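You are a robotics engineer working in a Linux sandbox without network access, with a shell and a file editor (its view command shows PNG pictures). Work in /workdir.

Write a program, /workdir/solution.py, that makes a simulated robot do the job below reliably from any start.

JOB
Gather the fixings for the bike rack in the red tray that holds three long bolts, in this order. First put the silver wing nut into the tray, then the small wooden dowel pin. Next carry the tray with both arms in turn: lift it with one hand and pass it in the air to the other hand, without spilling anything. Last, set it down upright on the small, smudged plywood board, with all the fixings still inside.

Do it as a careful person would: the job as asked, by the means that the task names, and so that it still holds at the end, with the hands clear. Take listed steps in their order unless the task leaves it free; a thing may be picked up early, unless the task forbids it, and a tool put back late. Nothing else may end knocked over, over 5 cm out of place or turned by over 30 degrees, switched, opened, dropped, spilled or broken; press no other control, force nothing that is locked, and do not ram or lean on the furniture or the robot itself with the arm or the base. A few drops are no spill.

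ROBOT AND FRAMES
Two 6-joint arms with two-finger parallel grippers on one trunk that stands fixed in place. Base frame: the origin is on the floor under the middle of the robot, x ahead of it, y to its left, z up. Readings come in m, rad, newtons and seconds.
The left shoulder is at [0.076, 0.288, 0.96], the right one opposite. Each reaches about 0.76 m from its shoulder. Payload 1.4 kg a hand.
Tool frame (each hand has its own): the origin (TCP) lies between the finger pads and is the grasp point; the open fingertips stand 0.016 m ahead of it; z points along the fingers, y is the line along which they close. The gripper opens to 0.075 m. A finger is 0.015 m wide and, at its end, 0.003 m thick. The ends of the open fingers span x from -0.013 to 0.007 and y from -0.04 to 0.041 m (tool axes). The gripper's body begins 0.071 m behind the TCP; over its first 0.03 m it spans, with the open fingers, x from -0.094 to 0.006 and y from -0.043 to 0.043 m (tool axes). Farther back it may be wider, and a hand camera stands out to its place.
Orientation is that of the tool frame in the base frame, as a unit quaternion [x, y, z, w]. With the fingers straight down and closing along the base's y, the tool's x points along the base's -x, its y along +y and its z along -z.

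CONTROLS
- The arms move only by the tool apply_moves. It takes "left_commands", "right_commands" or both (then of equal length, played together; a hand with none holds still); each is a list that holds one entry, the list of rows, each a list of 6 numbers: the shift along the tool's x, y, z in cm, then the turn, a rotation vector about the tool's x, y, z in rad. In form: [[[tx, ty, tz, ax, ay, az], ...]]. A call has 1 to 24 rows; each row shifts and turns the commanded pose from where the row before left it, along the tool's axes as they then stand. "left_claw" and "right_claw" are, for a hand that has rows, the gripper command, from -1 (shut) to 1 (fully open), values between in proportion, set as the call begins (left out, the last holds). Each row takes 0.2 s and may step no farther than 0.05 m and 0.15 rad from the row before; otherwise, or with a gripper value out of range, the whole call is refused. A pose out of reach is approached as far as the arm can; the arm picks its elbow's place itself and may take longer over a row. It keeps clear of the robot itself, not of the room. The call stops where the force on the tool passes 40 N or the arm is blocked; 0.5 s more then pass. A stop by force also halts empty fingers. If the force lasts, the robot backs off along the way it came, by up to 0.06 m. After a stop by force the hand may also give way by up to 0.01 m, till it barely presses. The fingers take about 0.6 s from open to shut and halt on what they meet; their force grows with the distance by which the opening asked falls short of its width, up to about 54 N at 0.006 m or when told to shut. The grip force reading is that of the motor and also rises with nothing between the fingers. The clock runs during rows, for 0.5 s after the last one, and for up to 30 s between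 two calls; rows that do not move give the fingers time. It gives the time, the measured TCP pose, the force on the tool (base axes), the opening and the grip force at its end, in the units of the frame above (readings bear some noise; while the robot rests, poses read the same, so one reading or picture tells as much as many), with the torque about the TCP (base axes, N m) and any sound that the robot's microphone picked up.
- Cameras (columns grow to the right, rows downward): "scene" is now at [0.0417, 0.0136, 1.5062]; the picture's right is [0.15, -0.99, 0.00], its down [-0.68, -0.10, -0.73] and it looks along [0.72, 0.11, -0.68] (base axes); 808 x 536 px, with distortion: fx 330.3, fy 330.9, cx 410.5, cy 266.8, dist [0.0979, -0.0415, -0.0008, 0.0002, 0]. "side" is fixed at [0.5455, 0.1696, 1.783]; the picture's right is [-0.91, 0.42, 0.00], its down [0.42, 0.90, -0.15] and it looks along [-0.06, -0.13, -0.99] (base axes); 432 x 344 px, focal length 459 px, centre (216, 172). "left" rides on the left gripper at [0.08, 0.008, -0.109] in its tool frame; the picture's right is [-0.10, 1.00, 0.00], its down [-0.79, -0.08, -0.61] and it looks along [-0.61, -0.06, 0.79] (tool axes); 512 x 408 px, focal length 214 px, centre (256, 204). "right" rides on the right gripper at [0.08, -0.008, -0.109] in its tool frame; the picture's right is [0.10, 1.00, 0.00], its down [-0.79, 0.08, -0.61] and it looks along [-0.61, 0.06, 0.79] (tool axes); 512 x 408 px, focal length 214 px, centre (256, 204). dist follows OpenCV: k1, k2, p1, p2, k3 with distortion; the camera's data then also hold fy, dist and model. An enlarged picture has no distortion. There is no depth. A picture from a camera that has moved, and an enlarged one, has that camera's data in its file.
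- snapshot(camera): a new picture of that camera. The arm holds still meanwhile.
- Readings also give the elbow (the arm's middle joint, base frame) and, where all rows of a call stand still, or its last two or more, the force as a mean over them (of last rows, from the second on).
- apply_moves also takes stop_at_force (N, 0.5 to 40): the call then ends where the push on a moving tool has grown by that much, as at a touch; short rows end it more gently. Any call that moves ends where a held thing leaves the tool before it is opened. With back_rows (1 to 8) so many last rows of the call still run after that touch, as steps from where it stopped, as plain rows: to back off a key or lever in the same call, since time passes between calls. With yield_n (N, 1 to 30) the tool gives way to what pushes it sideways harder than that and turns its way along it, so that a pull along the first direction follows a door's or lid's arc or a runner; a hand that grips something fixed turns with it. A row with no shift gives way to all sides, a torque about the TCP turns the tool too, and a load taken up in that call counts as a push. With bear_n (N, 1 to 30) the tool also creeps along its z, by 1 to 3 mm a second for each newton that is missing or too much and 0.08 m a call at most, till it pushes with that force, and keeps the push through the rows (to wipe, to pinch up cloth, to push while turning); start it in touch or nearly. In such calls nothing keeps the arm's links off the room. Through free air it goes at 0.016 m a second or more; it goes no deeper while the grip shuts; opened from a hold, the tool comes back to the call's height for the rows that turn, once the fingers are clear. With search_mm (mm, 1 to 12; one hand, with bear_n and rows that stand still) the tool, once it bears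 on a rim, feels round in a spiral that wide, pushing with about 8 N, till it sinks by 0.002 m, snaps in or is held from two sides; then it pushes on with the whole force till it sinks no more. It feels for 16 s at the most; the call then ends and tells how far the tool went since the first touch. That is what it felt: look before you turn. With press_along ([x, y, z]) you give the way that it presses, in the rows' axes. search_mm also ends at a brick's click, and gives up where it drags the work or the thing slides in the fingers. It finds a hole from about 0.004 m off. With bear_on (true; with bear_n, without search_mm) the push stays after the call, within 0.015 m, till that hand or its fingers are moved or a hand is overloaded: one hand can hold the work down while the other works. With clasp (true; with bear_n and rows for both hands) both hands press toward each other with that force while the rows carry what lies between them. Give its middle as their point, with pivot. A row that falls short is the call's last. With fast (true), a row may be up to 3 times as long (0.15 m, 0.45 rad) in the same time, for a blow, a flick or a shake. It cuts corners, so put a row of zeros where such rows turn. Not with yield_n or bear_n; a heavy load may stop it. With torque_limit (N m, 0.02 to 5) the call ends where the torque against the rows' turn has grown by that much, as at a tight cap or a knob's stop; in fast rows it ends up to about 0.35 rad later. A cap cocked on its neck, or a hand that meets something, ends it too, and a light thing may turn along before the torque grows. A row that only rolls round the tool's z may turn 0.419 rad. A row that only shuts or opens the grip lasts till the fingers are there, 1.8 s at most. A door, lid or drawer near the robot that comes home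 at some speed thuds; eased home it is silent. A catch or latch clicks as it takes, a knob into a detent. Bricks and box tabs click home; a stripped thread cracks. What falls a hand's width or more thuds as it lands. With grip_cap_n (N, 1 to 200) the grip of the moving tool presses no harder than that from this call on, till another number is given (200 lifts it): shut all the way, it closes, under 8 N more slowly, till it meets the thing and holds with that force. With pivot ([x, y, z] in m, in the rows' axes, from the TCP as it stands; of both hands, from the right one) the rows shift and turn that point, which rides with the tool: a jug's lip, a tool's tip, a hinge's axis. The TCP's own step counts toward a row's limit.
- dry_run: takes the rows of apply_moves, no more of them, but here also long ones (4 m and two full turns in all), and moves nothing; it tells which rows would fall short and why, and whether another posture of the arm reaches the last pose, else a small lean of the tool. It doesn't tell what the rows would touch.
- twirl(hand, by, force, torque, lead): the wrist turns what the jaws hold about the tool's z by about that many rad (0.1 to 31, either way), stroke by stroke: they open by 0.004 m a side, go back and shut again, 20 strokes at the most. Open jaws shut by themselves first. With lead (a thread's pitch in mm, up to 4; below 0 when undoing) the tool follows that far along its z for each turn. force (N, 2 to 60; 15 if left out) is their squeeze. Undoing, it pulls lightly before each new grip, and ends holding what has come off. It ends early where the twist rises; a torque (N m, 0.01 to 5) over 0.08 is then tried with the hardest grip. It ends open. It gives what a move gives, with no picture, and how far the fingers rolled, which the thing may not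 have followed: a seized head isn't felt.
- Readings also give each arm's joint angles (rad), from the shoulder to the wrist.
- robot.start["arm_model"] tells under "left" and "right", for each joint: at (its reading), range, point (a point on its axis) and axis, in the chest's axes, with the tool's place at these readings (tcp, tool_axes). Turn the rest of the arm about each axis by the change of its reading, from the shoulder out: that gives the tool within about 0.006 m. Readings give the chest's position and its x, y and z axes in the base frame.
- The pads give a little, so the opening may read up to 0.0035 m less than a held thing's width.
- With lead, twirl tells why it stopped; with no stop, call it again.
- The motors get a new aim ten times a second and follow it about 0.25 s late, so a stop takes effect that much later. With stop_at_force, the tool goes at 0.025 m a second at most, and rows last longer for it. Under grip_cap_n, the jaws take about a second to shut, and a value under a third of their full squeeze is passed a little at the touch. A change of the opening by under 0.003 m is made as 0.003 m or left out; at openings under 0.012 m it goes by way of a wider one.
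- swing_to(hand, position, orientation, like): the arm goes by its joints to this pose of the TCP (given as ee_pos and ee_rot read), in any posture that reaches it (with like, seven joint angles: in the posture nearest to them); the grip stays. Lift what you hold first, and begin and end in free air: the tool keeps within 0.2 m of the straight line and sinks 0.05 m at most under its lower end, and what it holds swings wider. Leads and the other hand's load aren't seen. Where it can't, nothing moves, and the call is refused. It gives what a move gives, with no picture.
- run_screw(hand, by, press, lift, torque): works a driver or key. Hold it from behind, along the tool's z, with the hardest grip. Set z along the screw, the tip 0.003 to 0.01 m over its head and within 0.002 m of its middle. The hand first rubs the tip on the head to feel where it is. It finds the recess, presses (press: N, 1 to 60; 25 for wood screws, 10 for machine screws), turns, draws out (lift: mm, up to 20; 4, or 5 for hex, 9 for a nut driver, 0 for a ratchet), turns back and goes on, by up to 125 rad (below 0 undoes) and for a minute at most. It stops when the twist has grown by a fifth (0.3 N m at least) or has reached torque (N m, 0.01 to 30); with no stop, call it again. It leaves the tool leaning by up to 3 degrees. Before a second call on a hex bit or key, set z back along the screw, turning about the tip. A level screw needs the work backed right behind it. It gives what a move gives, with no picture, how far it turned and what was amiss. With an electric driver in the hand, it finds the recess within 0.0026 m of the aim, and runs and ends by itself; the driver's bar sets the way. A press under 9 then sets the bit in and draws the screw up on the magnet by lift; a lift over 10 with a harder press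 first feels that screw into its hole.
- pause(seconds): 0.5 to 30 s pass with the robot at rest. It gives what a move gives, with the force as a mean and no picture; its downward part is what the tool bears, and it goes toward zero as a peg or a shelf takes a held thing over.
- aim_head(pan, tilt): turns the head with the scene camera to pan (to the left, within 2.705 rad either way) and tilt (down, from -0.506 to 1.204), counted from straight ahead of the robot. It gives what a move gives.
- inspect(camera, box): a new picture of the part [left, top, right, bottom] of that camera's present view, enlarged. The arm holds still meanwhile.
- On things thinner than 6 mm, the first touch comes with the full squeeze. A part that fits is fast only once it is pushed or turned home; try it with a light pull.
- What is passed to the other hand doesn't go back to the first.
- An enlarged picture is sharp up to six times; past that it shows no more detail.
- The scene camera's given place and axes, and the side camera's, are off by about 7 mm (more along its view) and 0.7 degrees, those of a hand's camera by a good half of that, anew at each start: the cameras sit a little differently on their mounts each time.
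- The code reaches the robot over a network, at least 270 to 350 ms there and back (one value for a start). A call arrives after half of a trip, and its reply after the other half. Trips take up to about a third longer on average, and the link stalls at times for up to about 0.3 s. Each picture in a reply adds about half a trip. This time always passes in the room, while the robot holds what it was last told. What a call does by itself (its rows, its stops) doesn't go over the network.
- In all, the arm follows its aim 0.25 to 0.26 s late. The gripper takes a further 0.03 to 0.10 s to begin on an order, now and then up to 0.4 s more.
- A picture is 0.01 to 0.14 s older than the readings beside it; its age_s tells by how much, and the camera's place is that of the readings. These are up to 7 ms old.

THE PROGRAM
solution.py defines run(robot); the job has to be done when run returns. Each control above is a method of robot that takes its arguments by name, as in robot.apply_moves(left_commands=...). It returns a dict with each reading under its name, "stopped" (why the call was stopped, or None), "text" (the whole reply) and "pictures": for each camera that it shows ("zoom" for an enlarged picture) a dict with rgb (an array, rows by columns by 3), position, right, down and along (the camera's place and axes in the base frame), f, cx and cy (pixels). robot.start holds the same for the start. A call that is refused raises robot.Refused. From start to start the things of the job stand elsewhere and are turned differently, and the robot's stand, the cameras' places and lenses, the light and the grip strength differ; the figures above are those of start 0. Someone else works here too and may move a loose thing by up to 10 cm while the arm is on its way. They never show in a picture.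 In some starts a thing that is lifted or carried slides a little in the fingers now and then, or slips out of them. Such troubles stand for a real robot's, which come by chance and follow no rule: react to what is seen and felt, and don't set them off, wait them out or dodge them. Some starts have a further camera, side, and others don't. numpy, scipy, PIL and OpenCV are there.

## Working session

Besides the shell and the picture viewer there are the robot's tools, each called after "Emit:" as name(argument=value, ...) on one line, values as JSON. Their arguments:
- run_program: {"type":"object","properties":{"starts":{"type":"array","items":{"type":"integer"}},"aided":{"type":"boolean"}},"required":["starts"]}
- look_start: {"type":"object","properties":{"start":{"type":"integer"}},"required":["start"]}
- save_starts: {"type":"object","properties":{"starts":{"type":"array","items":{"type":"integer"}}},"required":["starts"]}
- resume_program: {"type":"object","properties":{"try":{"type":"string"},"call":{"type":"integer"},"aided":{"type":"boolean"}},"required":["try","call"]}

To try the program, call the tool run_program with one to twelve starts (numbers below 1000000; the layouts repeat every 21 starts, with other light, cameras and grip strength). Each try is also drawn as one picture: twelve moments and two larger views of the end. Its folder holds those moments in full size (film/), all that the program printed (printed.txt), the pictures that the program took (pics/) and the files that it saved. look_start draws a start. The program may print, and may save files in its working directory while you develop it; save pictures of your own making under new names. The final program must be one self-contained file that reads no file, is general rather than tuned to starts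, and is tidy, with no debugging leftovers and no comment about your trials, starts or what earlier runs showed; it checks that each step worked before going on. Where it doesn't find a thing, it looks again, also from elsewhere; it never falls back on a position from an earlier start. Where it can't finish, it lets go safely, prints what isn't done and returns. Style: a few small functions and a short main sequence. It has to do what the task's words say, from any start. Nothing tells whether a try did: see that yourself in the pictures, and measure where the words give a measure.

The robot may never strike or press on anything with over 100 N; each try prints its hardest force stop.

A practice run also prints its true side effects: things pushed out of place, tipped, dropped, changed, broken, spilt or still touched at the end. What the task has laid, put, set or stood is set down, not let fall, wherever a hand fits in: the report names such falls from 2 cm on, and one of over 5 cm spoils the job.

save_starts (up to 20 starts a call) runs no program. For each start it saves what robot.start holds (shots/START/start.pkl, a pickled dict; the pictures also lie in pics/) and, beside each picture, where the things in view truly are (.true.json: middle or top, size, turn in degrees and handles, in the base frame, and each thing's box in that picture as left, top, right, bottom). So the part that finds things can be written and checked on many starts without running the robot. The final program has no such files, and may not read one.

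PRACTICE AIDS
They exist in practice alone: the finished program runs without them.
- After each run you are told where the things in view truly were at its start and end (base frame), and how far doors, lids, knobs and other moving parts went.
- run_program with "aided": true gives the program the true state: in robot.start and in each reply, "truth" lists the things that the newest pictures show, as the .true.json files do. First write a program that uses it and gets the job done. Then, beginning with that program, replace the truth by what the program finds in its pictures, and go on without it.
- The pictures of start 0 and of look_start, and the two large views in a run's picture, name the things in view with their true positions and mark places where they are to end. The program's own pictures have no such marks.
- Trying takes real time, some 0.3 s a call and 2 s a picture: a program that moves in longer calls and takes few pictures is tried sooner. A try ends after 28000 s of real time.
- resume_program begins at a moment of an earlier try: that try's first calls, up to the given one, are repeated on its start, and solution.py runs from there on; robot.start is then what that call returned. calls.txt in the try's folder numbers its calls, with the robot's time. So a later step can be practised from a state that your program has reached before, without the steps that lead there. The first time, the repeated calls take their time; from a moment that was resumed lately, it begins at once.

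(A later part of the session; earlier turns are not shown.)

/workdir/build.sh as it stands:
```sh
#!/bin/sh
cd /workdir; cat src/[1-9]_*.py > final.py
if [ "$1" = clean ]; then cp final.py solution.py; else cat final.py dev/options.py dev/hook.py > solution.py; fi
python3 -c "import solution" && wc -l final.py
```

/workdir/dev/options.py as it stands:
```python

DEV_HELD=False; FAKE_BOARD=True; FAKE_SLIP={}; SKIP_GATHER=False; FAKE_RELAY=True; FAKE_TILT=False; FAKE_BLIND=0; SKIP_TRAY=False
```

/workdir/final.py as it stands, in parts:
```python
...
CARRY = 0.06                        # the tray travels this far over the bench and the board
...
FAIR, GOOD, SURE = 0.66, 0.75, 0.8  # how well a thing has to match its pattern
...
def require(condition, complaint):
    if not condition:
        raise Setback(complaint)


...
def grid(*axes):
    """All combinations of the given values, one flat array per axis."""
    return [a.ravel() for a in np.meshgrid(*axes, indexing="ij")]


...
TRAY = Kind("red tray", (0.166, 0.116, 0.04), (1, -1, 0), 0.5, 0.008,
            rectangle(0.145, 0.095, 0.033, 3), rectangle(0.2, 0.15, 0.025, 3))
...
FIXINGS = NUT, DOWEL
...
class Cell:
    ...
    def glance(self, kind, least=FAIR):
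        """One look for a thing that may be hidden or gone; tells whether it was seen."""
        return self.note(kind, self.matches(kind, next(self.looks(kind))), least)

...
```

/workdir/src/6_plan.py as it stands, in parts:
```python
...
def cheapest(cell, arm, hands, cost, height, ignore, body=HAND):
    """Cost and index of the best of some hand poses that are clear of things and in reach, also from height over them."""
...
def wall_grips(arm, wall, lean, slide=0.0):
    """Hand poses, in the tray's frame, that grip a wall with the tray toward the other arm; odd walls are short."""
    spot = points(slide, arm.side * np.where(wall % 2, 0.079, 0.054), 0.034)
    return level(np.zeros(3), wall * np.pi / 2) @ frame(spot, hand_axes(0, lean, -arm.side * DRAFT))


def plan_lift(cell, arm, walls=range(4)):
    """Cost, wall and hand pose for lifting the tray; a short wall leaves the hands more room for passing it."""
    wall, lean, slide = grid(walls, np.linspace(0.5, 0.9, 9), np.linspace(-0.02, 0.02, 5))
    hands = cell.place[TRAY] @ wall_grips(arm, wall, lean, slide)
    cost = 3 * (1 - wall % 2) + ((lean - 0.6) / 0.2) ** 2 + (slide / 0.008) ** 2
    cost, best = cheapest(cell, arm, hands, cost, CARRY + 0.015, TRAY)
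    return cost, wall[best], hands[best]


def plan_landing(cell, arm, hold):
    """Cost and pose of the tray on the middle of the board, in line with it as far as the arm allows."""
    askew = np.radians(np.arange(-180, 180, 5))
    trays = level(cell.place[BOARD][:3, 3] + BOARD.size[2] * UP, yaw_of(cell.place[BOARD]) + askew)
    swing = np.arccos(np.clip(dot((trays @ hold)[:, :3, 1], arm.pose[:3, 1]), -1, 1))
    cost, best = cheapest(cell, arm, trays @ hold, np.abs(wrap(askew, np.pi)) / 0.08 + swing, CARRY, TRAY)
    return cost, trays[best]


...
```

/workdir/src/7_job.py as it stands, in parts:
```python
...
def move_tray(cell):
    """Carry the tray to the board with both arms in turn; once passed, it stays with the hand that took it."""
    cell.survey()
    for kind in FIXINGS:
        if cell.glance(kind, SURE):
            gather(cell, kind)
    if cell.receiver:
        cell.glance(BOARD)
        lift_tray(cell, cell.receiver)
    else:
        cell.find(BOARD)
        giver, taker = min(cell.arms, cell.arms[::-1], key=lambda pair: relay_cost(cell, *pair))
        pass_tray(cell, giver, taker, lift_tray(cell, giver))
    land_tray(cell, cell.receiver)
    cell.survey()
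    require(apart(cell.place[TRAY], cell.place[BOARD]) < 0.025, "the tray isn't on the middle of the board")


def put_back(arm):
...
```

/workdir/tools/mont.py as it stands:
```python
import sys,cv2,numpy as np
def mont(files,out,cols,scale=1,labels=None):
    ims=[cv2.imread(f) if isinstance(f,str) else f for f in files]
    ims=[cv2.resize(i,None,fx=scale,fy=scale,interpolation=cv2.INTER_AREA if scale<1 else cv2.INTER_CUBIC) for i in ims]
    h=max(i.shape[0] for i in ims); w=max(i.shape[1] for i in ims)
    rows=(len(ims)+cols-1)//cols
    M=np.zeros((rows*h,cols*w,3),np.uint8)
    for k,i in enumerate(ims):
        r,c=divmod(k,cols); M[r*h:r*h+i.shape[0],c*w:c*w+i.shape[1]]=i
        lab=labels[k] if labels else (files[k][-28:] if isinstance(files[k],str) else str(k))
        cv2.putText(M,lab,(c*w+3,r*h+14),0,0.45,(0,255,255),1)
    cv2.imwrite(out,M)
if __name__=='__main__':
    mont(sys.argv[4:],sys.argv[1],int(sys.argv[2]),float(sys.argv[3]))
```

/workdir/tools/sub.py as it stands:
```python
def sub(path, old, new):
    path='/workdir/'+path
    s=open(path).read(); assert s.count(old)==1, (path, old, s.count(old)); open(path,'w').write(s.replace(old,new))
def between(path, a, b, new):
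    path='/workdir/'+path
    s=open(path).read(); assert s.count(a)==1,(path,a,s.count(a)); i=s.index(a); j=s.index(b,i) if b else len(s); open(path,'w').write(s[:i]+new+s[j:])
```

```bash
cd /workdir; grep -v -E '^  [0-9]+ t[0-9]' runs/029_start41/trace.txt | cut -c1-150 | awk '/GONE_IN dowel/{c++} c==1' | head -24; echo; grep -B42 'missed' runs/029_start24/trace.txt | grep -v -E 'PLAN' | cut -c1-150 | tail -34
```

```text
  GONE_IN dowel pin False 0
  SEARCH  plywood board 0.88 [424.6, -143.4, 762.0] yaw 79
  SEARCH  dowel pin 0.57 [411.1, -85.5, 762.0] yaw 36
  SEARCH  dowel pin 0.95 [508.6, 187.2, 762.0] yaw 32
  PLAN plan_pick left 0.1 [0.508, 0.186, 0.779] y32 l9 r4
  PLAN plan_pick right 5.2 [0.503, 0.182, 0.782] y22 l43 r15
  PLAN plan_release left 3.5 [0.462, 0.35, 0.781] y-3 l39 r0
  PLAN plan_pick right 5.2 [0.503, 0.182, 0.782] y22 l43 r15
  PLAN plan_release right inf [0.477, 0.361, 0.787] y-113 l-26 r-19
  PLAN plan_release right inf [0.477, 0.361, 0.787] y-113 l-26 r-19
  153 GRIP right 0.032 {} -> 0.0319 0.1
  PLAN plan_pick right 5.2 [0.503, 0.182, 0.782] y22 l43 r15
  SEARCH #15 dowel pin 0.72 [533.1, 229.9, 762.0] yaw 25
  SIGHT dowel pin 0.045 at [533.1, 229.9, 762.0] yaw 25 line [-1.03 -1.03  1.  ]
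  PLAN plan_pick right inf [0.529, 0.224, 0.783] y-155 l-26 r-19
!! SETBACK the dowel pin is out of reach
  158 GRIP left 0.032 {} -> 0.0319 0.0
  159 GRIP right 0.032 {} -> 0.0319 0.0
  CREEP right to 30 ends at 35.7
  SEARCH  red tray 1.00 [457.3, 356.8, 762.0] yaw 65
  FIT #16 share 0.89 at [455.2, 354.8, 762.2] yaw 67.2 tilt [-0.1, -2.1] moved [-2.1, -2.0, 0.2] [2.1, -0.1, 1.9]

  SEARCH  dowel pin 0.99 [458.3, -11.7, 762.0] yaw 164
  SEARCH  dowel pin 0.66 [439.5, -2.3, 762.0] yaw 139
  78 t118 l [0.613, 0.143, 0.872] y-5 l30 r0 err [0.6, -0.0, 7.5] [0.1, -0.7, -0.1] room 0.17 op 0.075 F [0.1, 0.0, 0.0]
  79 t119 l [0.613, 0.143, 0.872] y-5 l30 r0 err [-0.1, 0.5, 0.9] [0.1, -0.3, -0.1] room 0.17 op 0.075 F [-0.7, 0.6, 1.3]
  FIT #7 share 0.93 at [34.5, -30.4, 103.8] yaw 88.1 tilt [-28.2, 3.1] moved [-4.9, -9.6, -1.6] [2.3, -0.8, -1.8]
  ALIGN left [-1.3, 4.4, -2.1] [3.0, 0.5, -0.3]
  81 t121 l [0.613, 0.143, 0.872] y-5 l30 r0 err [-1.7, -1.0, -5.3] [0.5, 0.7, 0.1] room 0.19 op 0.075 F [-1.2, 0.6, 0.2]
  82 GRIP left 0.032 {} -> 0.032 0.0
  83 t124 l [0.499, 0.062, 0.868] y-3 l13 r0 err [3.6, 2.7, -6.1] [0.1, 0.1, -0.2] room 0.21 op 0.032 F [6.0, -2.4, -0.5]
  84 t125 l [0.499, 0.062, 0.868] y-3 l13 r0 err [0.6, -0.3, 0.3] [-0.2, -0.2, 0.3] room 0.21 op 0.032 F [8.1, -2.9, -0.3]
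  SEARCH #8 wing nut 1.00 [500.2, 58.6, 762.0] yaw -3
  SEARCH #9 toppled wing nut 0.81 [505.4, 57.9, 762.0] yaw 155
  SIGHT wing nut 0.045 at [500.7, 58.1, 762.0] yaw 0 line [-0.53  0.1   1.  ]
  86 t128 l [0.499, 0.058, 0.868] y-0 l13 r0 err [-0.7, -0.5, 7.8] [-0.4, -0.4, -0.2] room 0.20 op 0.032 F [2.5, -0.3, 0.7]
  87 t129 l [0.499, 0.058, 0.868] y-0 l13 r0 err [0.3, -1.1, 5.4] [-0.4, -0.4, 0.1] room 0.20 op 0.032 F [0.9, -0.3, 0.6]
  88 t130 l [0.499, 0.058, 0.818] y-0 l13 r0 err [-0.4, -0.3, 1.7] [-0.1, -0.5, 0.1] room 0.30 op 0.032 F [0.4, -0.4, 2.8]
  SEARCH #10 wing nut 0.98 [499.4, 58.9, 762.0] yaw -2
  SEARCH #11 toppled wing nut 0.79 [504.3, 58.0, 762.0] yaw 154
  SIGHT wing nut 0.025 at [499.4, 58.4, 762.0] yaw 0 line [-0.72  0.07  1.  ]
      TRUTH wing nut [0.542, 0.108, 0.772] -6.0 0
  90 GRIP left 0.032 {} -> 0.032 0.0
  91 t134 l [0.498, 0.058, 0.813] y-0 l13 r0 err [-0.7, 0.7, -1.1] [0.1, 0.2, 0.3] room 0.32 op 0.032 F [-9.1, 4.3, 0.2]
  92 t135 l [0.498, 0.058, 0.806] y-0 l13 r0 err [0.6, -0.1, -2.3] [0.3, 0.2, -0.0] room 0.33 op 0.032 F [6.8, -3.0, 0.3]
  93 t136 l [0.498, 0.058, 0.798] y-0 l13 r0 err [0.3, -1.2, 1.3] [0.1, -0.0, -0.1] room 0.34 op 0.032 F [7.7, -4.1, -0.2]
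  94 t137 l [0.498, 0.058, 0.793] y-0 l13 r0 err [0.9, -0.1, 1.0] [0.0, -0.4, 0.1] room 0.35 op 0.032 F [-0.1, -0.5, 1.7]
  95 t138 l [0.498, 0.058, 0.788] y-0 l13 r0 err [-0.1, 0.9, -0.8] [-0.2, -0.1, 0.0] room 0.36 op 0.032 F [-5.7, 2.4, 2.9]
  96 t139 l [0.498, 0.058, 0.782] y-0 l13 r0 err [-0.5, -0.2, -0.6] [-0.0, 0.1, -0.1] room 0.36 op 0.032 F [-1.9, 0.5, 1.9]
  97 t140 l [0.498, 0.058, 0.775] y-0 l13 r0 err [-0.1, -1.6, 3.5] [-0.0, -0.0, -0.1] room 0.37 op 0.032 F [-10.5, 6.1, 2.7]
  98 t141 l [0.498, 0.058, 0.772] y-0 l13 r0 err [1.2, -0.1, 5.6] [-0.2, -0.0, 0.0] room 0.37 op 0.032 F [1.7, -1.2, 5.9]
  99 t142 l [0.498, 0.058, 0.772] y-0 l13 r0 err [1.2, -0.2, 5.5] [-0.2, -0.0, 0.0] room 0.38 op 0.032 F [2.1, -1.3, 8.4]
  100 t143 l [0.499, 0.058, 0.786] y0 l13 r-0 err [-0.2, -0.2, -7.2] [0.0, -0.1, -0.0] room 0.35 op 0.032 F [3.6, -0.7, 4.0]
  CREEP left to -25 ends at -0.4
  101 GRIP left 0.0 {'squeeze': 20} -> 0.0 13.6
!! SETBACK the left hand missed the wing nut
```

```bash
cd /workdir; python3 tools/mont.py view/a.png 2 1.3 runs/029_start41/dbg_15_part.jpg runs/029_start41/dbg_17_part.jpg; grep -B4 'SEARCH #15' runs/029_start41/trace.txt | cut -c1-160; grep -E 'MOUNT|ALIGN' runs/029_start41/trace.txt; grep 'SIGHT dowel' runs/029_start41/trace.txt
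```

```text
  153 GRIP right 0.032 {} -> 0.0319 0.1
  PLAN plan_pick right 5.2 [0.503, 0.182, 0.782] y22 l43 r15
  155 t214 r [0.512, 0.16, 0.872] y22 l43 r15 err [1.4, 1.3, 9.7] [0.3, -0.7, 0.2] room 0.17 op 0.0319 F [-6.1, -6.6, -0.6]
  156 t215 r [0.512, 0.16, 0.872] y22 l43 r15 err [-0.3, 0.8, 0.4] [0.2, -0.2, -0.1] room 0.17 op 0.0319 F [0.9, 1.2, 0.8]
  SEARCH #15 dowel pin 0.72 [533.1, 229.9, 762.0] yaw 25
  MOUNT left [-3.5, 1.9, -1.0]
  MOUNT right [-7.5, -3.0, 8.3]
  ALIGN left [8.7, 11.3, 0.8] [-0.4, -0.8, -0.8]
  ALIGN left [9.1, 9.6, 0.3] [-0.0, -1.3, -1.0]
  SIGHT dowel pin 0.045 at [533.1, 229.9, 762.0] yaw 25 line [-1.03 -1.03  1.  ]
  SIGHT dowel pin 0.045 at [529.3, 232.0, 762.0] yaw 26 line [-0.93 -1.11  1.  ]
  SIGHT dowel pin 0.045 at [521.4, 219.8, 762.0] yaw 25 line [-0.98 -0.91  1.  ]
  SIGHT dowel pin 0.045 at [529.7, 230.6, 762.0] yaw 25 line [-0.94 -1.11  1.  ]
  SIGHT dowel pin 0.045 at [529.0, 231.9, 762.0] yaw 26 line [-0.92 -1.16  1.  ]
```

View /workdir/view/a.png

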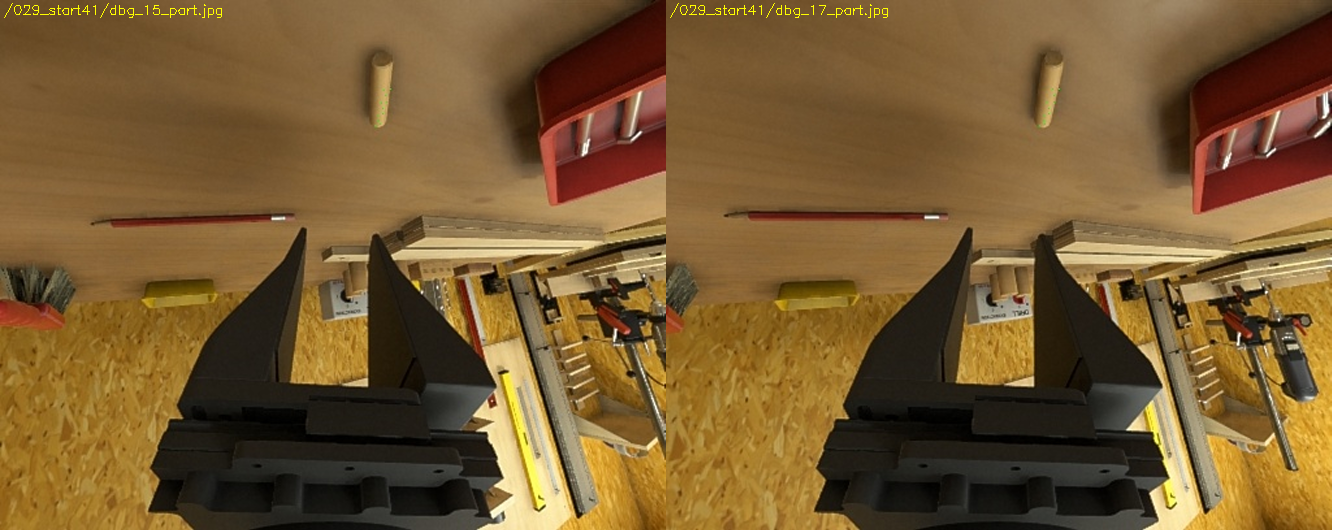

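```bash
cd /workdir; printf "\nDEV_HELD=False; FAKE_BOARD=False; FAKE_SLIP={}; SKIP_GATHER=True; FAKE_RELAY=False; FAKE_TILT=True; FAKE_BLIND=0; SKIP_TRAY=False\n" > dev/options.py; ./build.sh
```

```text
1068 final.py
```

Emit:
run_program(starts=[22,25,30,36], aided=true)

```text
start 22: the program ran to its end; ended at 272 s after 223 calls; force stops 0; side effects: none; picture: runs/030_start22/film.png
truly, at the start (base frame, m): wing nut middle [0.535, -0.02, 0.772], turned 59.0 degrees; bolt tray middle [0.56, 0.191, 0.782], turned 67.0 degrees; dowel pin middle [0.423, 0.243, 0.767], turned 57.0 degrees; rough plywood blank middle [0.594, -0.179, 0.771], turned -136.0 degrees; long bolt middle [0.535, 0.204, 0.773], turned 67.0 degrees; long bolt middle [0.559, 0.189, 0.773], turned -113.0 degrees; long bolt middle [0.587, 0.182, 0.773], turned 67.0 degrees
truly, at the end (base frame, m): wing nut middle [0.535, -0.02, 0.772], turned 59.0 degrees; bolt tray middle [0.602, -0.18, 0.8], turned 42.0 degrees; dowel pin middle [0.423, 0.243, 0.767], turned 57.0 degrees; rough plywood blank middle [0.594, -0.179, 0.771], turned -136.0 degrees; plywood strip middle [0.665, 0.583, 0.784], turned -90.0 degrees; plywood strip middle [0.665, 0.584, 0.769], turned -90.0 degrees
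truly, parts that move: bench cupboard door turns from 0 (shut) to 105 (open) degrees: 0 at the start, 0 to 0 on the way, 0 at the end
Setback: fake tilt
Done.

start 25: the program ran to its end; ended at 278 s after 232 calls; force stops 0; side effects: none; picture: runs/030_start25/film.png
truly, at the start (base frame, m): wing nut middle [0.537, -0.03, 0.772], turned 125.0 degrees; bolt tray middle [0.583, 0.14, 0.782], turned 101.0 degrees; dowel pin middle [0.486, 0.16, 0.767], turned 62.0 degrees; rough plywood blank middle [0.496, -0.163, 0.771], turned -8.0 degrees; long bolt middle [0.555, 0.137, 0.773], turned 101.0 degrees; long bolt middle [0.584, 0.137, 0.773], turned -79.0 degrees; long bolt middle [0.61, 0.148, 0.773], turned 101.0 degrees
truly, at the end (base frame, m): wing nut middle [0.537, -0.03, 0.772], turned 125.0 degrees; bolt tray middle [0.485, -0.161, 0.8], turned 170.0 degrees; dowel pin middle [0.486, 0.16, 0.767], turned 62.0 degrees; rough plywood blank middle [0.496, -0.163, 0.771], turned -8.0 degrees; long bolt middle [0.475, -0.15, 0.791], turned 180.0 degrees; long bolt middle [0.486, -0.14, 0.789], turned -1.0 degrees
truly, parts that move: top bench drawer slides from 0 (shut) to 400 (open) mm: 0 at the start, 0 to 0 on the way, 0 at the end; bench cupboard door turns from 0 (shut) to 105 (open) degrees: 0 at the start, 0 to 0 on the way, 0 at the end
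Setback: fake tilt
Done.

start 30: the program ran to its end; ended at 563 s after 484 calls; force stops 0; side effects: none; picture: runs/030_start30/film.png
truly, at the start (base frame, m): wing nut middle [0.549, 0.133, 0.772], turned 110.0 degrees; bolt tray middle [0.66, 0.236, 0.782], turned 176.0 degrees; dowel pin middle [0.49, 0.228, 0.767], turned -67.0 degrees; rough plywood blank middle [0.63, -0.046, 0.771], turned -110.0 degrees; long bolt middle [0.662, 0.236, 0.773], turned -4.0 degrees; long bolt middle [0.656, 0.208, 0.773], turned 176.0 degrees; long bolt middle [0.66, 0.264, 0.773], turned 176.0 degrees
truly, at the end (base frame, m): wing nut middle [0.549, 0.133, 0.772], turned 110.0 degrees; bolt tray middle [0.654, -0.051, 0.8], turned 68.0 degrees; dowel pin middle [0.49, 0.228, 0.767], turned -67.0 degrees; rough plywood blank middle [0.63, -0.046, 0.771], turned -110.0 degrees
truly, parts that move: top bench drawer slides from 0 (shut) to 400 (open) mm: 0 at the start, 0 to 0 on the way, 0 at the end; bench cupboard door turns from 0 (shut) to 105 (open) degrees: 0 at the start, 0 to 0 on the way, 0 at the end
Setback: the right arm is held up
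Setback: the board is out of reach
Setback: the board is out of reach
Setback: the board is out of reach
Setback: the board is out of reach
Not done: tray passed over and set on the board

start 36: the program ran to its end; ended at 232 s after 186 calls; force stops 0; side effects: none; picture: runs/030_start36/film.png
truly, at the start (base frame, m): wing nut middle [0.465, 0.072, 0.772], turned 63.0 degrees; bolt tray middle [0.58, 0.164, 0.782], turned -104.0 degrees; dowel pin middle [0.449, 0.222, 0.767], turned 73.0 degrees; rough plywood blank middle [0.533, -0.188, 0.771], turned -107.0 degrees; long bolt middle [0.552, 0.168, 0.773], turned -104.0 degrees; long bolt middle [0.581, 0.166, 0.773], turned 76.0 degrees; long bolt middle [0.607, 0.155, 0.773], turned -104.0 degrees
truly, at the end (base frame, m): wing nut middle [0.465, 0.072, 0.772], turned 63.0 degrees; bolt tray middle [0.539, -0.187, 0.8], turned -107.0 degrees; dowel pin middle [0.449, 0.222, 0.767], turned 73.0 degrees; rough plywood blank middle [0.533, -0.188, 0.771], turned -107.0 degrees
truly, parts that move: top bench drawer slides from 0 (shut) to 400 (open) mm: 0 at the start, 0 to 0 on the way, 0 at the end; bench cupboard door turns from 0 (shut) to 105 (open) degrees: 0 at the start, 0 to 0 on the way, 0 at the end
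Setback: fake tilt
Done.
```

```bash
cd /workdir; grep -n -B22 -A40 -m1 '!! SETBACK' runs/030_start30/trace.txt | grep -v -E 'TRUTH (wing|dowel)' | cut -c1-165 | awk 'NR<26 || !/ t[0-9]+ /' | head -50; echo ...; grep -B16 -m1 'out of reach$' runs/030_start30/trace.txt | cut -c1-165
```

```text
376-  199 t235 r [0.62, -0.133, 0.819] y-21 l34 r9 err [-2.9, -1.5, -5.3] [-0.5, 0.8, 0.1] room 0.43 op 0.0022 F [8.0, 3.4, -2.8]
377-      TRUTH bolt tray [0.625, -0.055, 0.804] 70.0 2
378-  200 t236 r [0.62, -0.133, 0.82] y-21 l34 r9 err [-5.3, -2.1, -5.3] [-0.6, 1.5, 0.2] room 0.43 op 0.0022 F [0.6, 0.3, -4.4]
379-      TRUTH bolt tray [0.63, -0.053, 0.814] 70.0 3
380-  201 t237 r [0.62, -0.133, 0.82] y-21 l34 r9 err [0.0, -0.8, 3.0] [0.1, -0.2, -0.1] room 0.43 op 0.0022 F [4.9, 1.8, -3.7]
381-      TRUTH bolt tray [0.63, -0.053, 0.817] 70.0 3
382-  202 t238 r [0.62, -0.134, 0.829] y-21 l34 r9 err [0.2, 0.3, -2.7] [0.1, -0.3, 0.0] room 0.42 op 0.0022 F [7.5, 2.9, -4.4]
383-      TRUTH bolt tray [0.629, -0.053, 0.821] 70.0 3
384-  203 t239 r [0.619, -0.135, 0.831] y-21 l34 r9 err [0.0, 0.1, -0.3] [0.2, -0.4, 0.0] room 0.42 op 0.0022 F [7.3, 3.6, -3.3]
385-  CREEP right to 20 ends at 19.7
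386-      TRUTH bolt tray [0.625, -0.055, 0.838] 70.0 3
387-  204 t241 r [0.618, -0.138, 0.851] y-21 l34 r9 err [-2.9, 0.8, -2.6] [-0.3, 0.7, -0.1] room 0.40 op 0.0022 F [1.8, 0.5, -5.0]
388-  BOARD #15 at [706.7, -75.1, 762.0] shift [0.0, 0.0, 0.0] turn 0
389-      TRUTH bolt tray [0.625, -0.055, 0.842] 70.0 2
390-  206 t244 r [0.615, -0.138, 0.855] y-21 l34 r9 err [0.3, 0.2, -2.0] [0.0, 0.0, 0.0] room 0.39 op 0.0022 F [0.4, 0.2, -5.3]
391-      TRUTH bolt tray [0.625, -0.056, 0.85] 70.0 3
392-  207 t245 r [0.615, -0.138, 0.859] y-21 l34 r9 err [-0.1, 0.1, 1.4] [0.0, -0.0, -0.1] room 0.39 op 0.0022 F [-1.9, -0.7, -4.5]
393-  CREEP right to 12 ends at 11.4
394-      TRUTH bolt tray [0.623, -0.06, 0.876] 70.0 3
395-  208 t246 r [0.613, -0.142, 0.884] y-21 l34 r9 err [-0.2, -1.0, 2.0] [0.3, -0.3, -0.1] room 0.35 op 0.0022 F [-1.1, -0.4, -4.7]
396-  FIT #16 share 0.57 at [23.7, 73.0, 31.8] yaw 86.1 tilt [-32.1, 6.9] moved [-0.1, -1.3, -4.6] [-1.8, 0.0, 1.4]
397-  FIT #17 share 0.71 at [636.3, -66.0, 859.2] yaw 69.9 tilt [-1.2, -2.8] moved [-2.9, 2.8, 1.4] [0.7, -0.8, 0.6]
398:!! SETBACK the board is out of reach
399-  211 GRIP left 0.0326 {} -> 0.0326 0.2
400-      TRUTH bolt tray [0.63, -0.059, 0.881] 70.0 3
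402-      TRUTH bolt tray [0.631, -0.06, 0.86] 70.0 2
404-      TRUTH bolt tray [0.633, -0.06, 0.861] 70.0 2
406-      TRUTH bolt tray [0.63, -0.061, 0.85] 69.0 2
408-      TRUTH bolt tray [0.63, -0.061, 0.842] 69.0 2
410-      TRUTH bolt tray [0.635, -0.061, 0.839] 69.0 2
412-      TRUTH bolt tray [0.635, -0.059, 0.836] 69.0 2
414-      TRUTH bolt tray [0.633, -0.059, 0.826] 69.0 2
416-      TRUTH bolt tray [0.636, -0.057, 0.822] 69.0 2
418-      TRUTH bolt tray [0.634, -0.056, 0.817] 69.0 2
420-      TRUTH bolt tray [0.632, -0.057, 0.805] 69.0 2
422-      TRUTH bolt tray [0.638, -0.054, 0.804] 69.0 2
424-      TRUTH bolt tray [0.638, -0.054, 0.803] 69.0 3
426-      TRUTH bolt tray [0.639, -0.053, 0.804] 69.0 3
428-      TRUTH bolt tray [0.64, -0.053, 0.804] 69.0 3
433-  CREEP right to -40 ends at -0.3
434-      TRUTH bolt tray [0.64, -0.052, 0.8] 69.0 0
435-  230 GRIP right 0.032 {} -> 0.0323 0.1
...
  202 t238 r [0.62, -0.134, 0.829] y-21 l34 r9 err [0.2, 0.3, -2.7] [0.1, -0.3, 0.0] room 0.42 op 0.0022 F [7.5, 2.9, -4.4]
      TRUTH bolt tray [0.629, -0.053, 0.821] 70.0 3
  203 t239 r [0.619, -0.135, 0.831] y-21 l34 r9 err [0.0, 0.1, -0.3] [0.2, -0.4, 0.0] room 0.42 op 0.0022 F [7.3, 3.6, -3.3]
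  CREEP right to 20 ends at 19.7
      TRUTH bolt tray [0.625, -0.055, 0.838] 70.0 3
  204 t241 r [0.618, -0.138, 0.851] y-21 l34 r9 err [-2.9, 0.8, -2.6] [-0.3, 0.7, -0.1] room 0.40 op 0.0022 F [1.8, 0.5, -5.0]
  BOARD #15 at [706.7, -75.1, 762.0] shift [0.0, 0.0, 0.0] turn 0
      TRUTH bolt tray [0.625, -0.055, 0.842] 70.0 2
  206 t244 r [0.615, -0.138, 0.855] y-21 l34 r9 err [0.3, 0.2, -2.0] [0.0, 0.0, 0.0] room 0.39 op 0.0022 F [0.4, 0.2, -5.3]
      TRUTH bolt tray [0.625, -0.056, 0.85] 70.0 3
  207 t245 r [0.615, -0.138, 0.859] y-21 l34 r9 err [-0.1, 0.1, 1.4] [0.0, -0.0, -0.1] room 0.39 op 0.0022 F [-1.9, -0.7, -4.5]
  CREEP right to 12 ends at 11.4
      TRUTH bolt tray [0.623, -0.06, 0.876] 70.0 3
  208 t246 r [0.613, -0.142, 0.884] y-21 l34 r9 err [-0.2, -1.0, 2.0] [0.3, -0.3, -0.1] room 0.35 op 0.0022 F [-1.1, -0.4, -4.7]
  FIT #16 share 0.57 at [23.7, 73.0, 31.8] yaw 86.1 tilt [-32.1, 6.9] moved [-0.1, -1.3, -4.6] [-1.8, 0.0, 1.4]
  FIT #17 share 0.71 at [636.3, -66.0, 859.2] yaw 69.9 tilt [-1.2, -2.8] moved [-2.9, 2.8, 1.4] [0.7, -0.8, 0.6]
!! SETBACK the board is out of reach
```

```bash
cd /workdir; cat > /tmp/e.py <<'EOF'
from sub import *
P='src/6_plan.py'; J='src/7_job.py'
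between(P,'def plan_lift(','def plan_landing','''def plan_lift(cell, arm, walls=range(4)):
    """Cost, wall and hand pose for lifting the tray; a short wall leaves the hands more room for passing it."""
    wall, lean, slide = grid(walls, np.linspace(0.5, 0.9, 9), np.linspace(-0.02, 0.02, 5))
    holds = wall_grips(arm, wall, lean, slide)
    cost = 3 * (1 - wall % 2) + ((lean - 0.6) / 0.2) ** 2 + (slide / 0.008) ** 2
    if arm is cell.receiver:
        cost += [plan_landing(cell, arm, hold)[0] / 4 for hold in holds]
    cost, best = cheapest(cell, arm, cell.place[TRAY] @ holds, cost, CARRY + 0.015, TRAY)
    return cost, wall[best], cell.place[TRAY] @ holds[best]


''')
sub(J,'''"the tray isn't on the middle of the board")
''','''"the tray isn't on the middle of the board")
    require(not any(cell.glance(kind, SURE) for kind in FIXINGS), "a fixing lies outside the tray")
''')
EOF
cd tools; PYTHONPATH=. python3 /tmp/e.py; cd ..; printf "\nDEV_HELD=False; FAKE_BOARD=False; FAKE_SLIP={'tray':(8,40)}; SKIP_GATHER=False; FAKE_RELAY=False; FAKE_TILT=False; FAKE_BLIND=0; SKIP_TRAY=False\n" > dev/options.py; ./build.sh
```

```text
1071 final.py
```

Emit:
run_program(starts=[21,23,26,28,33,37,38,40], aided=true)

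```text
start 21: the program ran to its end; ended at 513 s after 378 calls; force stops 0; side effects: none; picture: runs/031_start21/film.png
truly, at the start (base frame, m): wing nut middle [0.604, 0.082, 0.772], turned 129.0 degrees; bolt tray middle [0.587, 0.252, 0.782], turned -117.0 degrees; dowel pin middle [0.549, 0.029, 0.767], turned 102.0 degrees; rough plywood blank middle [0.628, -0.113, 0.771], turned -136.0 degrees; long bolt middle [0.561, 0.262, 0.773], turned -117.0 degrees; long bolt middle [0.588, 0.254, 0.773], turned 63.0 degrees; long bolt middle [0.611, 0.237, 0.773], turned -117.0 degrees
truly, at the end (base frame, m): wing nut middle [0.629, -0.134, 0.793], turned 75.0 degrees; bolt tray middle [0.633, -0.11, 0.8], turned -136.0 degrees; dowel pin middle [0.629, -0.132, 0.798], turned 149.0 degrees; rough plywood blank middle [0.628, -0.113, 0.771], turned -136.0 degrees
truly, parts that move: bench cupboard door turns from 0 (shut) to 105 (open) degrees: 0 at the start, 0 to 0 on the way, 0 at the end; top bench drawer slides from 0 (shut) to 400 (open) mm: 0 at the start, 0 to 0 on the way, 0 at the end
Setback: the wing nut is no longer where it was
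Setback: the red tray slipped out of the right hand
Done.

start 23: the program ran to its end; ended at 453 s after 341 calls; force stops 0; side effects: none; picture: runs/031_start23/film.png
truly, at the start (base frame, m): wing nut middle [0.567, 0.032, 0.772], turned 12.0 degrees; bolt tray middle [0.674, 0.163, 0.782], turned -97.0 degrees; dowel pin middle [0.55, 0.241, 0.767], turned 32.0 degrees; rough plywood blank middle [0.543, -0.076, 0.771], turned -3.0 degrees; long bolt middle [0.646, 0.164, 0.773], turned -97.0 degrees; long bolt middle [0.674, 0.165, 0.773], turned 83.0 degrees; long bolt middle [0.702, 0.157, 0.773], turned -97.0 degrees
truly, at the end (base frame, m): wing nut middle [0.547, -0.043, 0.795], turned -86.0 degrees; bolt tray middle [0.542, -0.073, 0.8], turned -164.0 degrees; dowel pin middle [0.583, -0.032, 0.789], turned -2.0 degrees; rough plywood blank middle [0.543, -0.076, 0.771], turned -3.0 degrees
truly, parts that move: bench cupboard door turns from 0 (shut) to 105 (open) degrees: 0 at the start, 0 to 0 on the way, 0 at the end; top bench drawer slides from 0 (shut) to 400 (open) mm: 0 at the start, 0 to 0 on the way, 0 at the end
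Setback: the red tray slipped out of the right hand
Done.

start 26: the program ran to its end; ended at 464 s after 348 calls; force stops 0; side effects: none; picture: runs/031_start26/film.png
truly, at the start (base frame, m): wing nut middle [0.456, 0.103, 0.772], turned 95.0 degrees; bolt tray middle [0.597, 0.149, 0.782], turned -172.0 degrees; dowel pin middle [0.461, 0.305, 0.767], turned 133.0 degrees; rough plywood blank middle [0.583, -0.113, 0.771], turned -50.0 degrees; long bolt middle [0.591, 0.176, 0.773], turned -172.0 degrees; long bolt middle [0.599, 0.149, 0.773], turned 8.0 degrees; long bolt middle [0.599, 0.121, 0.773], turned -172.0 degrees
truly, at the end (base frame, m): wing nut middle [0.6, -0.076, 0.793], turned 129.0 degrees; bolt tray middle [0.585, -0.11, 0.8], turned 130.0 degrees; dowel pin middle [0.58, -0.084, 0.789], turned 135.0 degrees; rough plywood blank middle [0.583, -0.113, 0.771], turned -50.0 degrees
truly, parts that move: bench cupboard door turns from 0 (shut) to 105 (open) degrees: 0 at the start, 0 to 0 on the way, 0 at the end; top bench drawer slides from 0 (shut) to 400 (open) mm: 0 at the start, 0 to 0 on the way, 0 at the end
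Setback: the red tray slipped out of the right hand
Done.

start 28: the program ran to its end; ended at 409 s after 286 calls; force stops 0; side effects: none; picture: runs/031_start28/film.png
truly, at the start (base frame, m): wing nut middle [0.397, 0.062, 0.772], turned -68.0 degrees; bolt tray middle [0.548, 0.168, 0.782], turned -26.0 degrees; dowel pin middle [0.401, 0.177, 0.767], turned -32.0 degrees; rough plywood blank middle [0.494, -0.114, 0.771], turned 148.0 degrees; long bolt middle [0.538, 0.142, 0.773], turned -26.0 degrees; long bolt middle [0.546, 0.169, 0.773], turned 154.0 degrees; long bolt middle [0.563, 0.192, 0.773], turned -26.0 degrees
truly, at the end (base frame, m): wing nut middle [0.494, -0.096, 0.793], turned -74.0 degrees; bolt tray middle [0.498, -0.115, 0.8], turned -33.0 degrees; dowel pin middle [0.474, -0.117, 0.789], turned -43.0 degrees; rough plywood blank middle [0.494, -0.114, 0.771], turned 148.0 degrees; plywood strip middle [0.665, 0.641, 0.784], turned -90.0 degrees
truly, parts that move: bench cupboard door turns from 0 (shut) to 105 (open) degrees: 0 at the start, 0 to 0 on the way, 0 at the end; top bench drawer slides from 0 (shut) to 400 (open) mm: 0 at the start, 0 to 0 on the way, 0 at the end
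Setback: the dowel pin is no longer where it was
Done.

start 33: the program ran to its end; ended at 505 s after 395 calls; force stops 0; side effects: none; picture: runs/031_start33/film.png
truly, at the start (base frame, m): wing nut middle [0.543, -0.012, 0.772], turned 8.0 degrees; bolt tray middle [0.605, 0.214, 0.782], turned 95.0 degrees; dowel pin middle [0.465, 0.225, 0.767], turned -31.0 degrees; rough plywood blank middle [0.5, -0.274, 0.771], turned -143.0 degrees; long bolt middle [0.577, 0.214, 0.773], turned 96.0 degrees; long bolt middle [0.605, 0.212, 0.773], turned -84.0 degrees; long bolt middle [0.633, 0.219, 0.773], turned 96.0 degrees
truly, at the end (base frame, m): wing nut middle [0.49, -0.289, 0.793], turned -56.0 degrees; bolt tray middle [0.504, -0.271, 0.8], turned 37.0 degrees; dowel pin middle [0.515, -0.224, 0.789], turned -138.0 degrees; rough plywood blank middle [0.5, -0.274, 0.771], turned -143.0 degrees; long bolt middle [0.523, -0.281, 0.791], turned 44.0 degrees; long bolt middle [0.496, -0.253, 0.791], turned -144.0 degrees; long bolt middle [0.487, -0.23, 0.791], turned 39.0 degrees
truly, parts that move: bench cupboard door turns from 0 (shut) to 105 (open) degrees: 0 at the start, 0 to 0 on the way, 0 at the end; top bench drawer slides from 0 (shut) to 400 (open) mm: 0 at the start, 0 to 0 on the way, 0 at the end
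Setback: the red tray slipped out of the right hand
Setback: the red tray slipped out of the right hand
Done.

start 37: the program ran to its end; ended at 444 s after 343 calls; force stops 0; side effects: none; picture: runs/031_start37/film.png
truly, at the start (base frame, m): wing nut middle [0.588, 0.138, 0.772], turned -124.0 degrees; bolt tray middle [0.579, 0.284, 0.782], turned -64.0 degrees; dowel pin middle [0.467, 0.234, 0.767], turned -83.0 degrees; rough plywood blank middle [0.586, -0.107, 0.771], turned 56.0 degrees; long bolt middle [0.555, 0.27, 0.773], turned -64.0 degrees; long bolt middle [0.578, 0.286, 0.773], turned 116.0 degrees; long bolt middle [0.605, 0.294, 0.773], turned -64.0 degrees
truly, at the end (base frame, m): wing nut middle [0.596, -0.135, 0.793], turned 147.0 degrees; bolt tray middle [0.593, -0.107, 0.8], turned -124.0 degrees; dowel pin middle [0.592, -0.082, 0.794], turned -53.0 degrees; rough plywood blank middle [0.586, -0.107, 0.771], turned 56.0 degrees
truly, parts that move: top bench drawer slides from 0 (shut) to 400 (open) mm: 0 at the start, 0 to 0 on the way, 0 at the end; bench cupboard door turns from 0 (shut) to 105 (open) degrees: 0 at the start, 0 to 0 on the way, 0 at the end
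Setback: the red tray slipped out of the right hand
Done.

start 38: the program ran to its end; ended at 422 s after 336 calls; force stops 0; side effects: none; picture: runs/031_start38/film.png
truly, at the start (base frame, m): wing nut middle [0.517, 0.092, 0.772], turned -70.0 degrees; bolt tray middle [0.664, 0.182, 0.782], turned -96.0 degrees; dowel pin middle [0.511, 0.21, 0.767], turned 1.0 degrees; rough plywood blank middle [0.658, -0.207, 0.771], turned 43.0 degrees; long bolt middle [0.636, 0.182, 0.773], turned -96.0 degrees; long bolt middle [0.664, 0.184, 0.773], turned 84.0 degrees
truly, at the end (base frame, m): wing nut middle [0.651, -0.169, 0.798], turned -58.0 degrees; bolt tray middle [0.652, -0.208, 0.8], turned -140.0 degrees; dowel pin middle [0.64, -0.209, 0.795], turned -66.0 degrees; rough plywood blank middle [0.658, -0.207, 0.771], turned 43.0 degrees
truly, parts that move: bench cupboard door turns from 0 (shut) to 105 (open) degrees: 0 at the start, 0 to 0 on the way, 0 at the end
Setback: the red tray slipped out of the right hand
Done.

start 40: the program ran to its end; ended at 564 s after 429 calls; force stops 0; side effects: none; picture: runs/031_start40/film.png
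truly, at the start (base frame, m): wing nut middle [0.497, 0.273, 0.772], turned 99.0 degrees; bolt tray middle [0.592, 0.115, 0.782], turned -168.0 degrees; dowel pin middle [0.514, 0.364, 0.767], turned -14.0 degrees; rough plywood blank middle [0.648, -0.106, 0.771], turned -19.0 degrees; long bolt middle [0.594, 0.115, 0.773], turned 12.0 degrees; long bolt middle [0.595, 0.087, 0.773], turned -168.0 degrees; long bolt middle [0.584, 0.142, 0.773], turned -168.0 degrees
truly, at the end (base frame, m): wing nut middle [0.64, -0.064, 0.793], turned 2.0 degrees; bolt tray middle [0.653, -0.107, 0.8], turned 160.0 degrees; dowel pin middle [0.644, -0.089, 0.789], turned -13.0 degrees; rough plywood blank middle [0.648, -0.106, 0.771], turned -19.0 degrees
truly, parts that move: top bench drawer slides from 0 (shut) to 400 (open) mm: 0 at the start, 0 to 0 on the way, 0 at the end; bench cupboard door turns from 0 (shut) to 105 (open) degrees: 0 at the start, 0 to 0 on the way, 0 at the end
Setback: the red tray slipped out of the right hand
Done.
```

```bash
cd /workdir; for s in 21 23 26 28 33 37 38 40; do echo "== $s"; grep -E 'FAKE|left the tool' runs/031_start$s/trace.txt | cut -c1-140; done; grep -n -E 'FAKE|left the tool|GRIP|LANDED' runs/031_start33/trace.txt | tail -22 | cut -c1-120
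```

```text
== 21
  FAKE slip red tray right [0.562, -0.183, 0.867] y-46 l35 r8 0 2
== 23
  FAKE slip red tray right [0.5, -0.095, 0.88] y-53 l22 r5 0 10
== 26
  FAKE slip red tray right [0.554, -0.06, 0.874] y-0 l33 r5 0 1
== 28
  FAKE slip red tray right [0.562, -0.16, 0.825] y57 l34 r6 0 1
== 33
  FAKE slip red tray right [0.555, -0.085, 0.864] y-0 l33 r8 0 1
   TEXT apply_moves stopped in row 3 (right hand): the held thing left the tool; the commanded pose is now the measured one stopped in row 3
== 37
  FAKE slip red tray right [0.556, -0.173, 0.849] y-34 l35 r7 0 1
== 38
  FAKE slip red tray right [0.599, -0.218, 0.874] y-37 l33 r6 0 4
== 40
  FAKE slip red tray right [0.556, -0.053, 0.876] y-0 l39 r6 0 1
175:  101 GRIP left 0.032 {} -> 0.0319 0.1
187:  109 GRIP left 0.032 {} -> 0.0319 0.1
198:  118 GRIP left 0.0 {'squeeze': 20} -> 0.0087 31.8
246:  140 GRIP left 0.0204 {} -> 0.0204 0.0
278:  163 GRIP left 0.032 {} -> 0.0324 0.1
301:  178 GRIP left 0.0 {'squeeze': 200} -> 0.0024 50.3
384:  202 GRIP right 0.032 {} -> 0.0323 0.1
415:  221 GRIP right 0.0 {'squeeze': 200} -> 0.0026 50.2
419:  222 GRIP left 0.032 {} -> 0.0324 0.0
444:  FAKE slip red tray right [0.555, -0.085, 0.864] y-0 l33 r8 0 1
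448:  236 GRIP left 0.0324 {} -> 0.0324 0.1
449:  237 GRIP right 0.032 {} -> 0.032 0.1
468:  252 GRIP right 0.032 {} -> 0.032 0.1
491:  267 GRIP right 0.0 {'squeeze': 200} -> 0.0025 49.7
530:   TEXT apply_moves stopped in row 3 (right hand): the held thing left the tool; the commanded pose is now the measu
531:  278 GRIP left 0.0324 {} -> 0.0324 0.1
532:  279 GRIP right 0.032 {} -> 0.032 0.0
552:  295 GRIP right 0.032 {} -> 0.032 0.1
575:  310 GRIP right 0.0 {'squeeze': 200} -> 0.0024 49.9
712:  LANDED off [11.5, -2.9, 17.7]
807:  LANDED off [5.1, 1.3, 18.0]
811:  380 GRIP right 0.032 {} -> 0.0324 0.1
```

```bash
cd /workdir; awk 'length>120 {print FILENAME":"FNR": "length": "$0}' src/*.py; python3 - <<'EOF'
import ast,re
s=open('/workdir/final.py').read(); t=ast.parse(s)
names=[n.name for n in ast.walk(t) if isinstance(n,(ast.FunctionDef,ast.ClassDef))]+[x.id for n in t.body if isinstance(n,ast.Assign) for tt in n.targets for x in ast.walk(tt) if isinstance(x,ast.Name)]
print([n for n in names if len(re.findall(r'\b%s\b'%n,s))<2])
print(sorted([(n.end_lineno-n.lineno+1,n.name) for n in ast.walk(t) if isinstance(n,ast.FunctionDef)])[-10:])
EOF
```

```text
src/2_vision.py:30: 123:            mirrored(points([4.6, 2, 0, 9, 13, 16, 17.5], [2, 4.6, 5, 0, 0, 0, 0], [10, 10, 9.5, 13, 16, 17.5, 18])) / 1000,
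src/2_vision.py:111: 121:     """Matches for a thing. Fixings count only where allowed and outside the tray; a toppled wing nut counts for less."""
src/4_arm.py:18: 128:         return frame(self.readings[self.name + "_ee_pos"], Rotation.from_quat(self.readings[self.name + "_ee_rot"]).as_matrix())
src/5_cell.py:58: 128:             return [(self.zoom(middle, half + kind.size[0] / 2, camera), middle, half) for middle, half in zones(rows, columns)]
src/5_cell.py:79: 124:             found += recognise(view, kind, middle, half, self.overview.from_above(self.bare, middle, half, kind.step) > 0.4)
src/6_plan.py:20: 122:     """Least distance of the body's points, for each hand pose, from things on the bench; the tray counts as its walls."""
src/6_plan.py:33: 122:     """Cost and index of the best of some hand poses that are clear of things and in reach, also from height over them."""
src/6_plan.py:107: 129:     costs = [plan_landing(cell, arm, hold)[0] + ((lean - 0.6) / 0.2) ** 2 for hold, lean in zip(holds, np.linspace(0.3, 0.8, 6))]
src/7_job.py:247: 121:     steps = [("cameras ready", prepare), ("wing nut in the tray", gather, NUT), ("dowel pin in the tray", gather, DOWEL),
['run']
[(15, 'find_mount'), (15, 'plan_pinch'), (17, 'move_tray'), (17, 'pass_tray'), (18, 'gather'), (19, 'follow_board'), (22, 'survey'), (24, 'looks'), (25, 'room'), (27, 'fit_tray')]
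```

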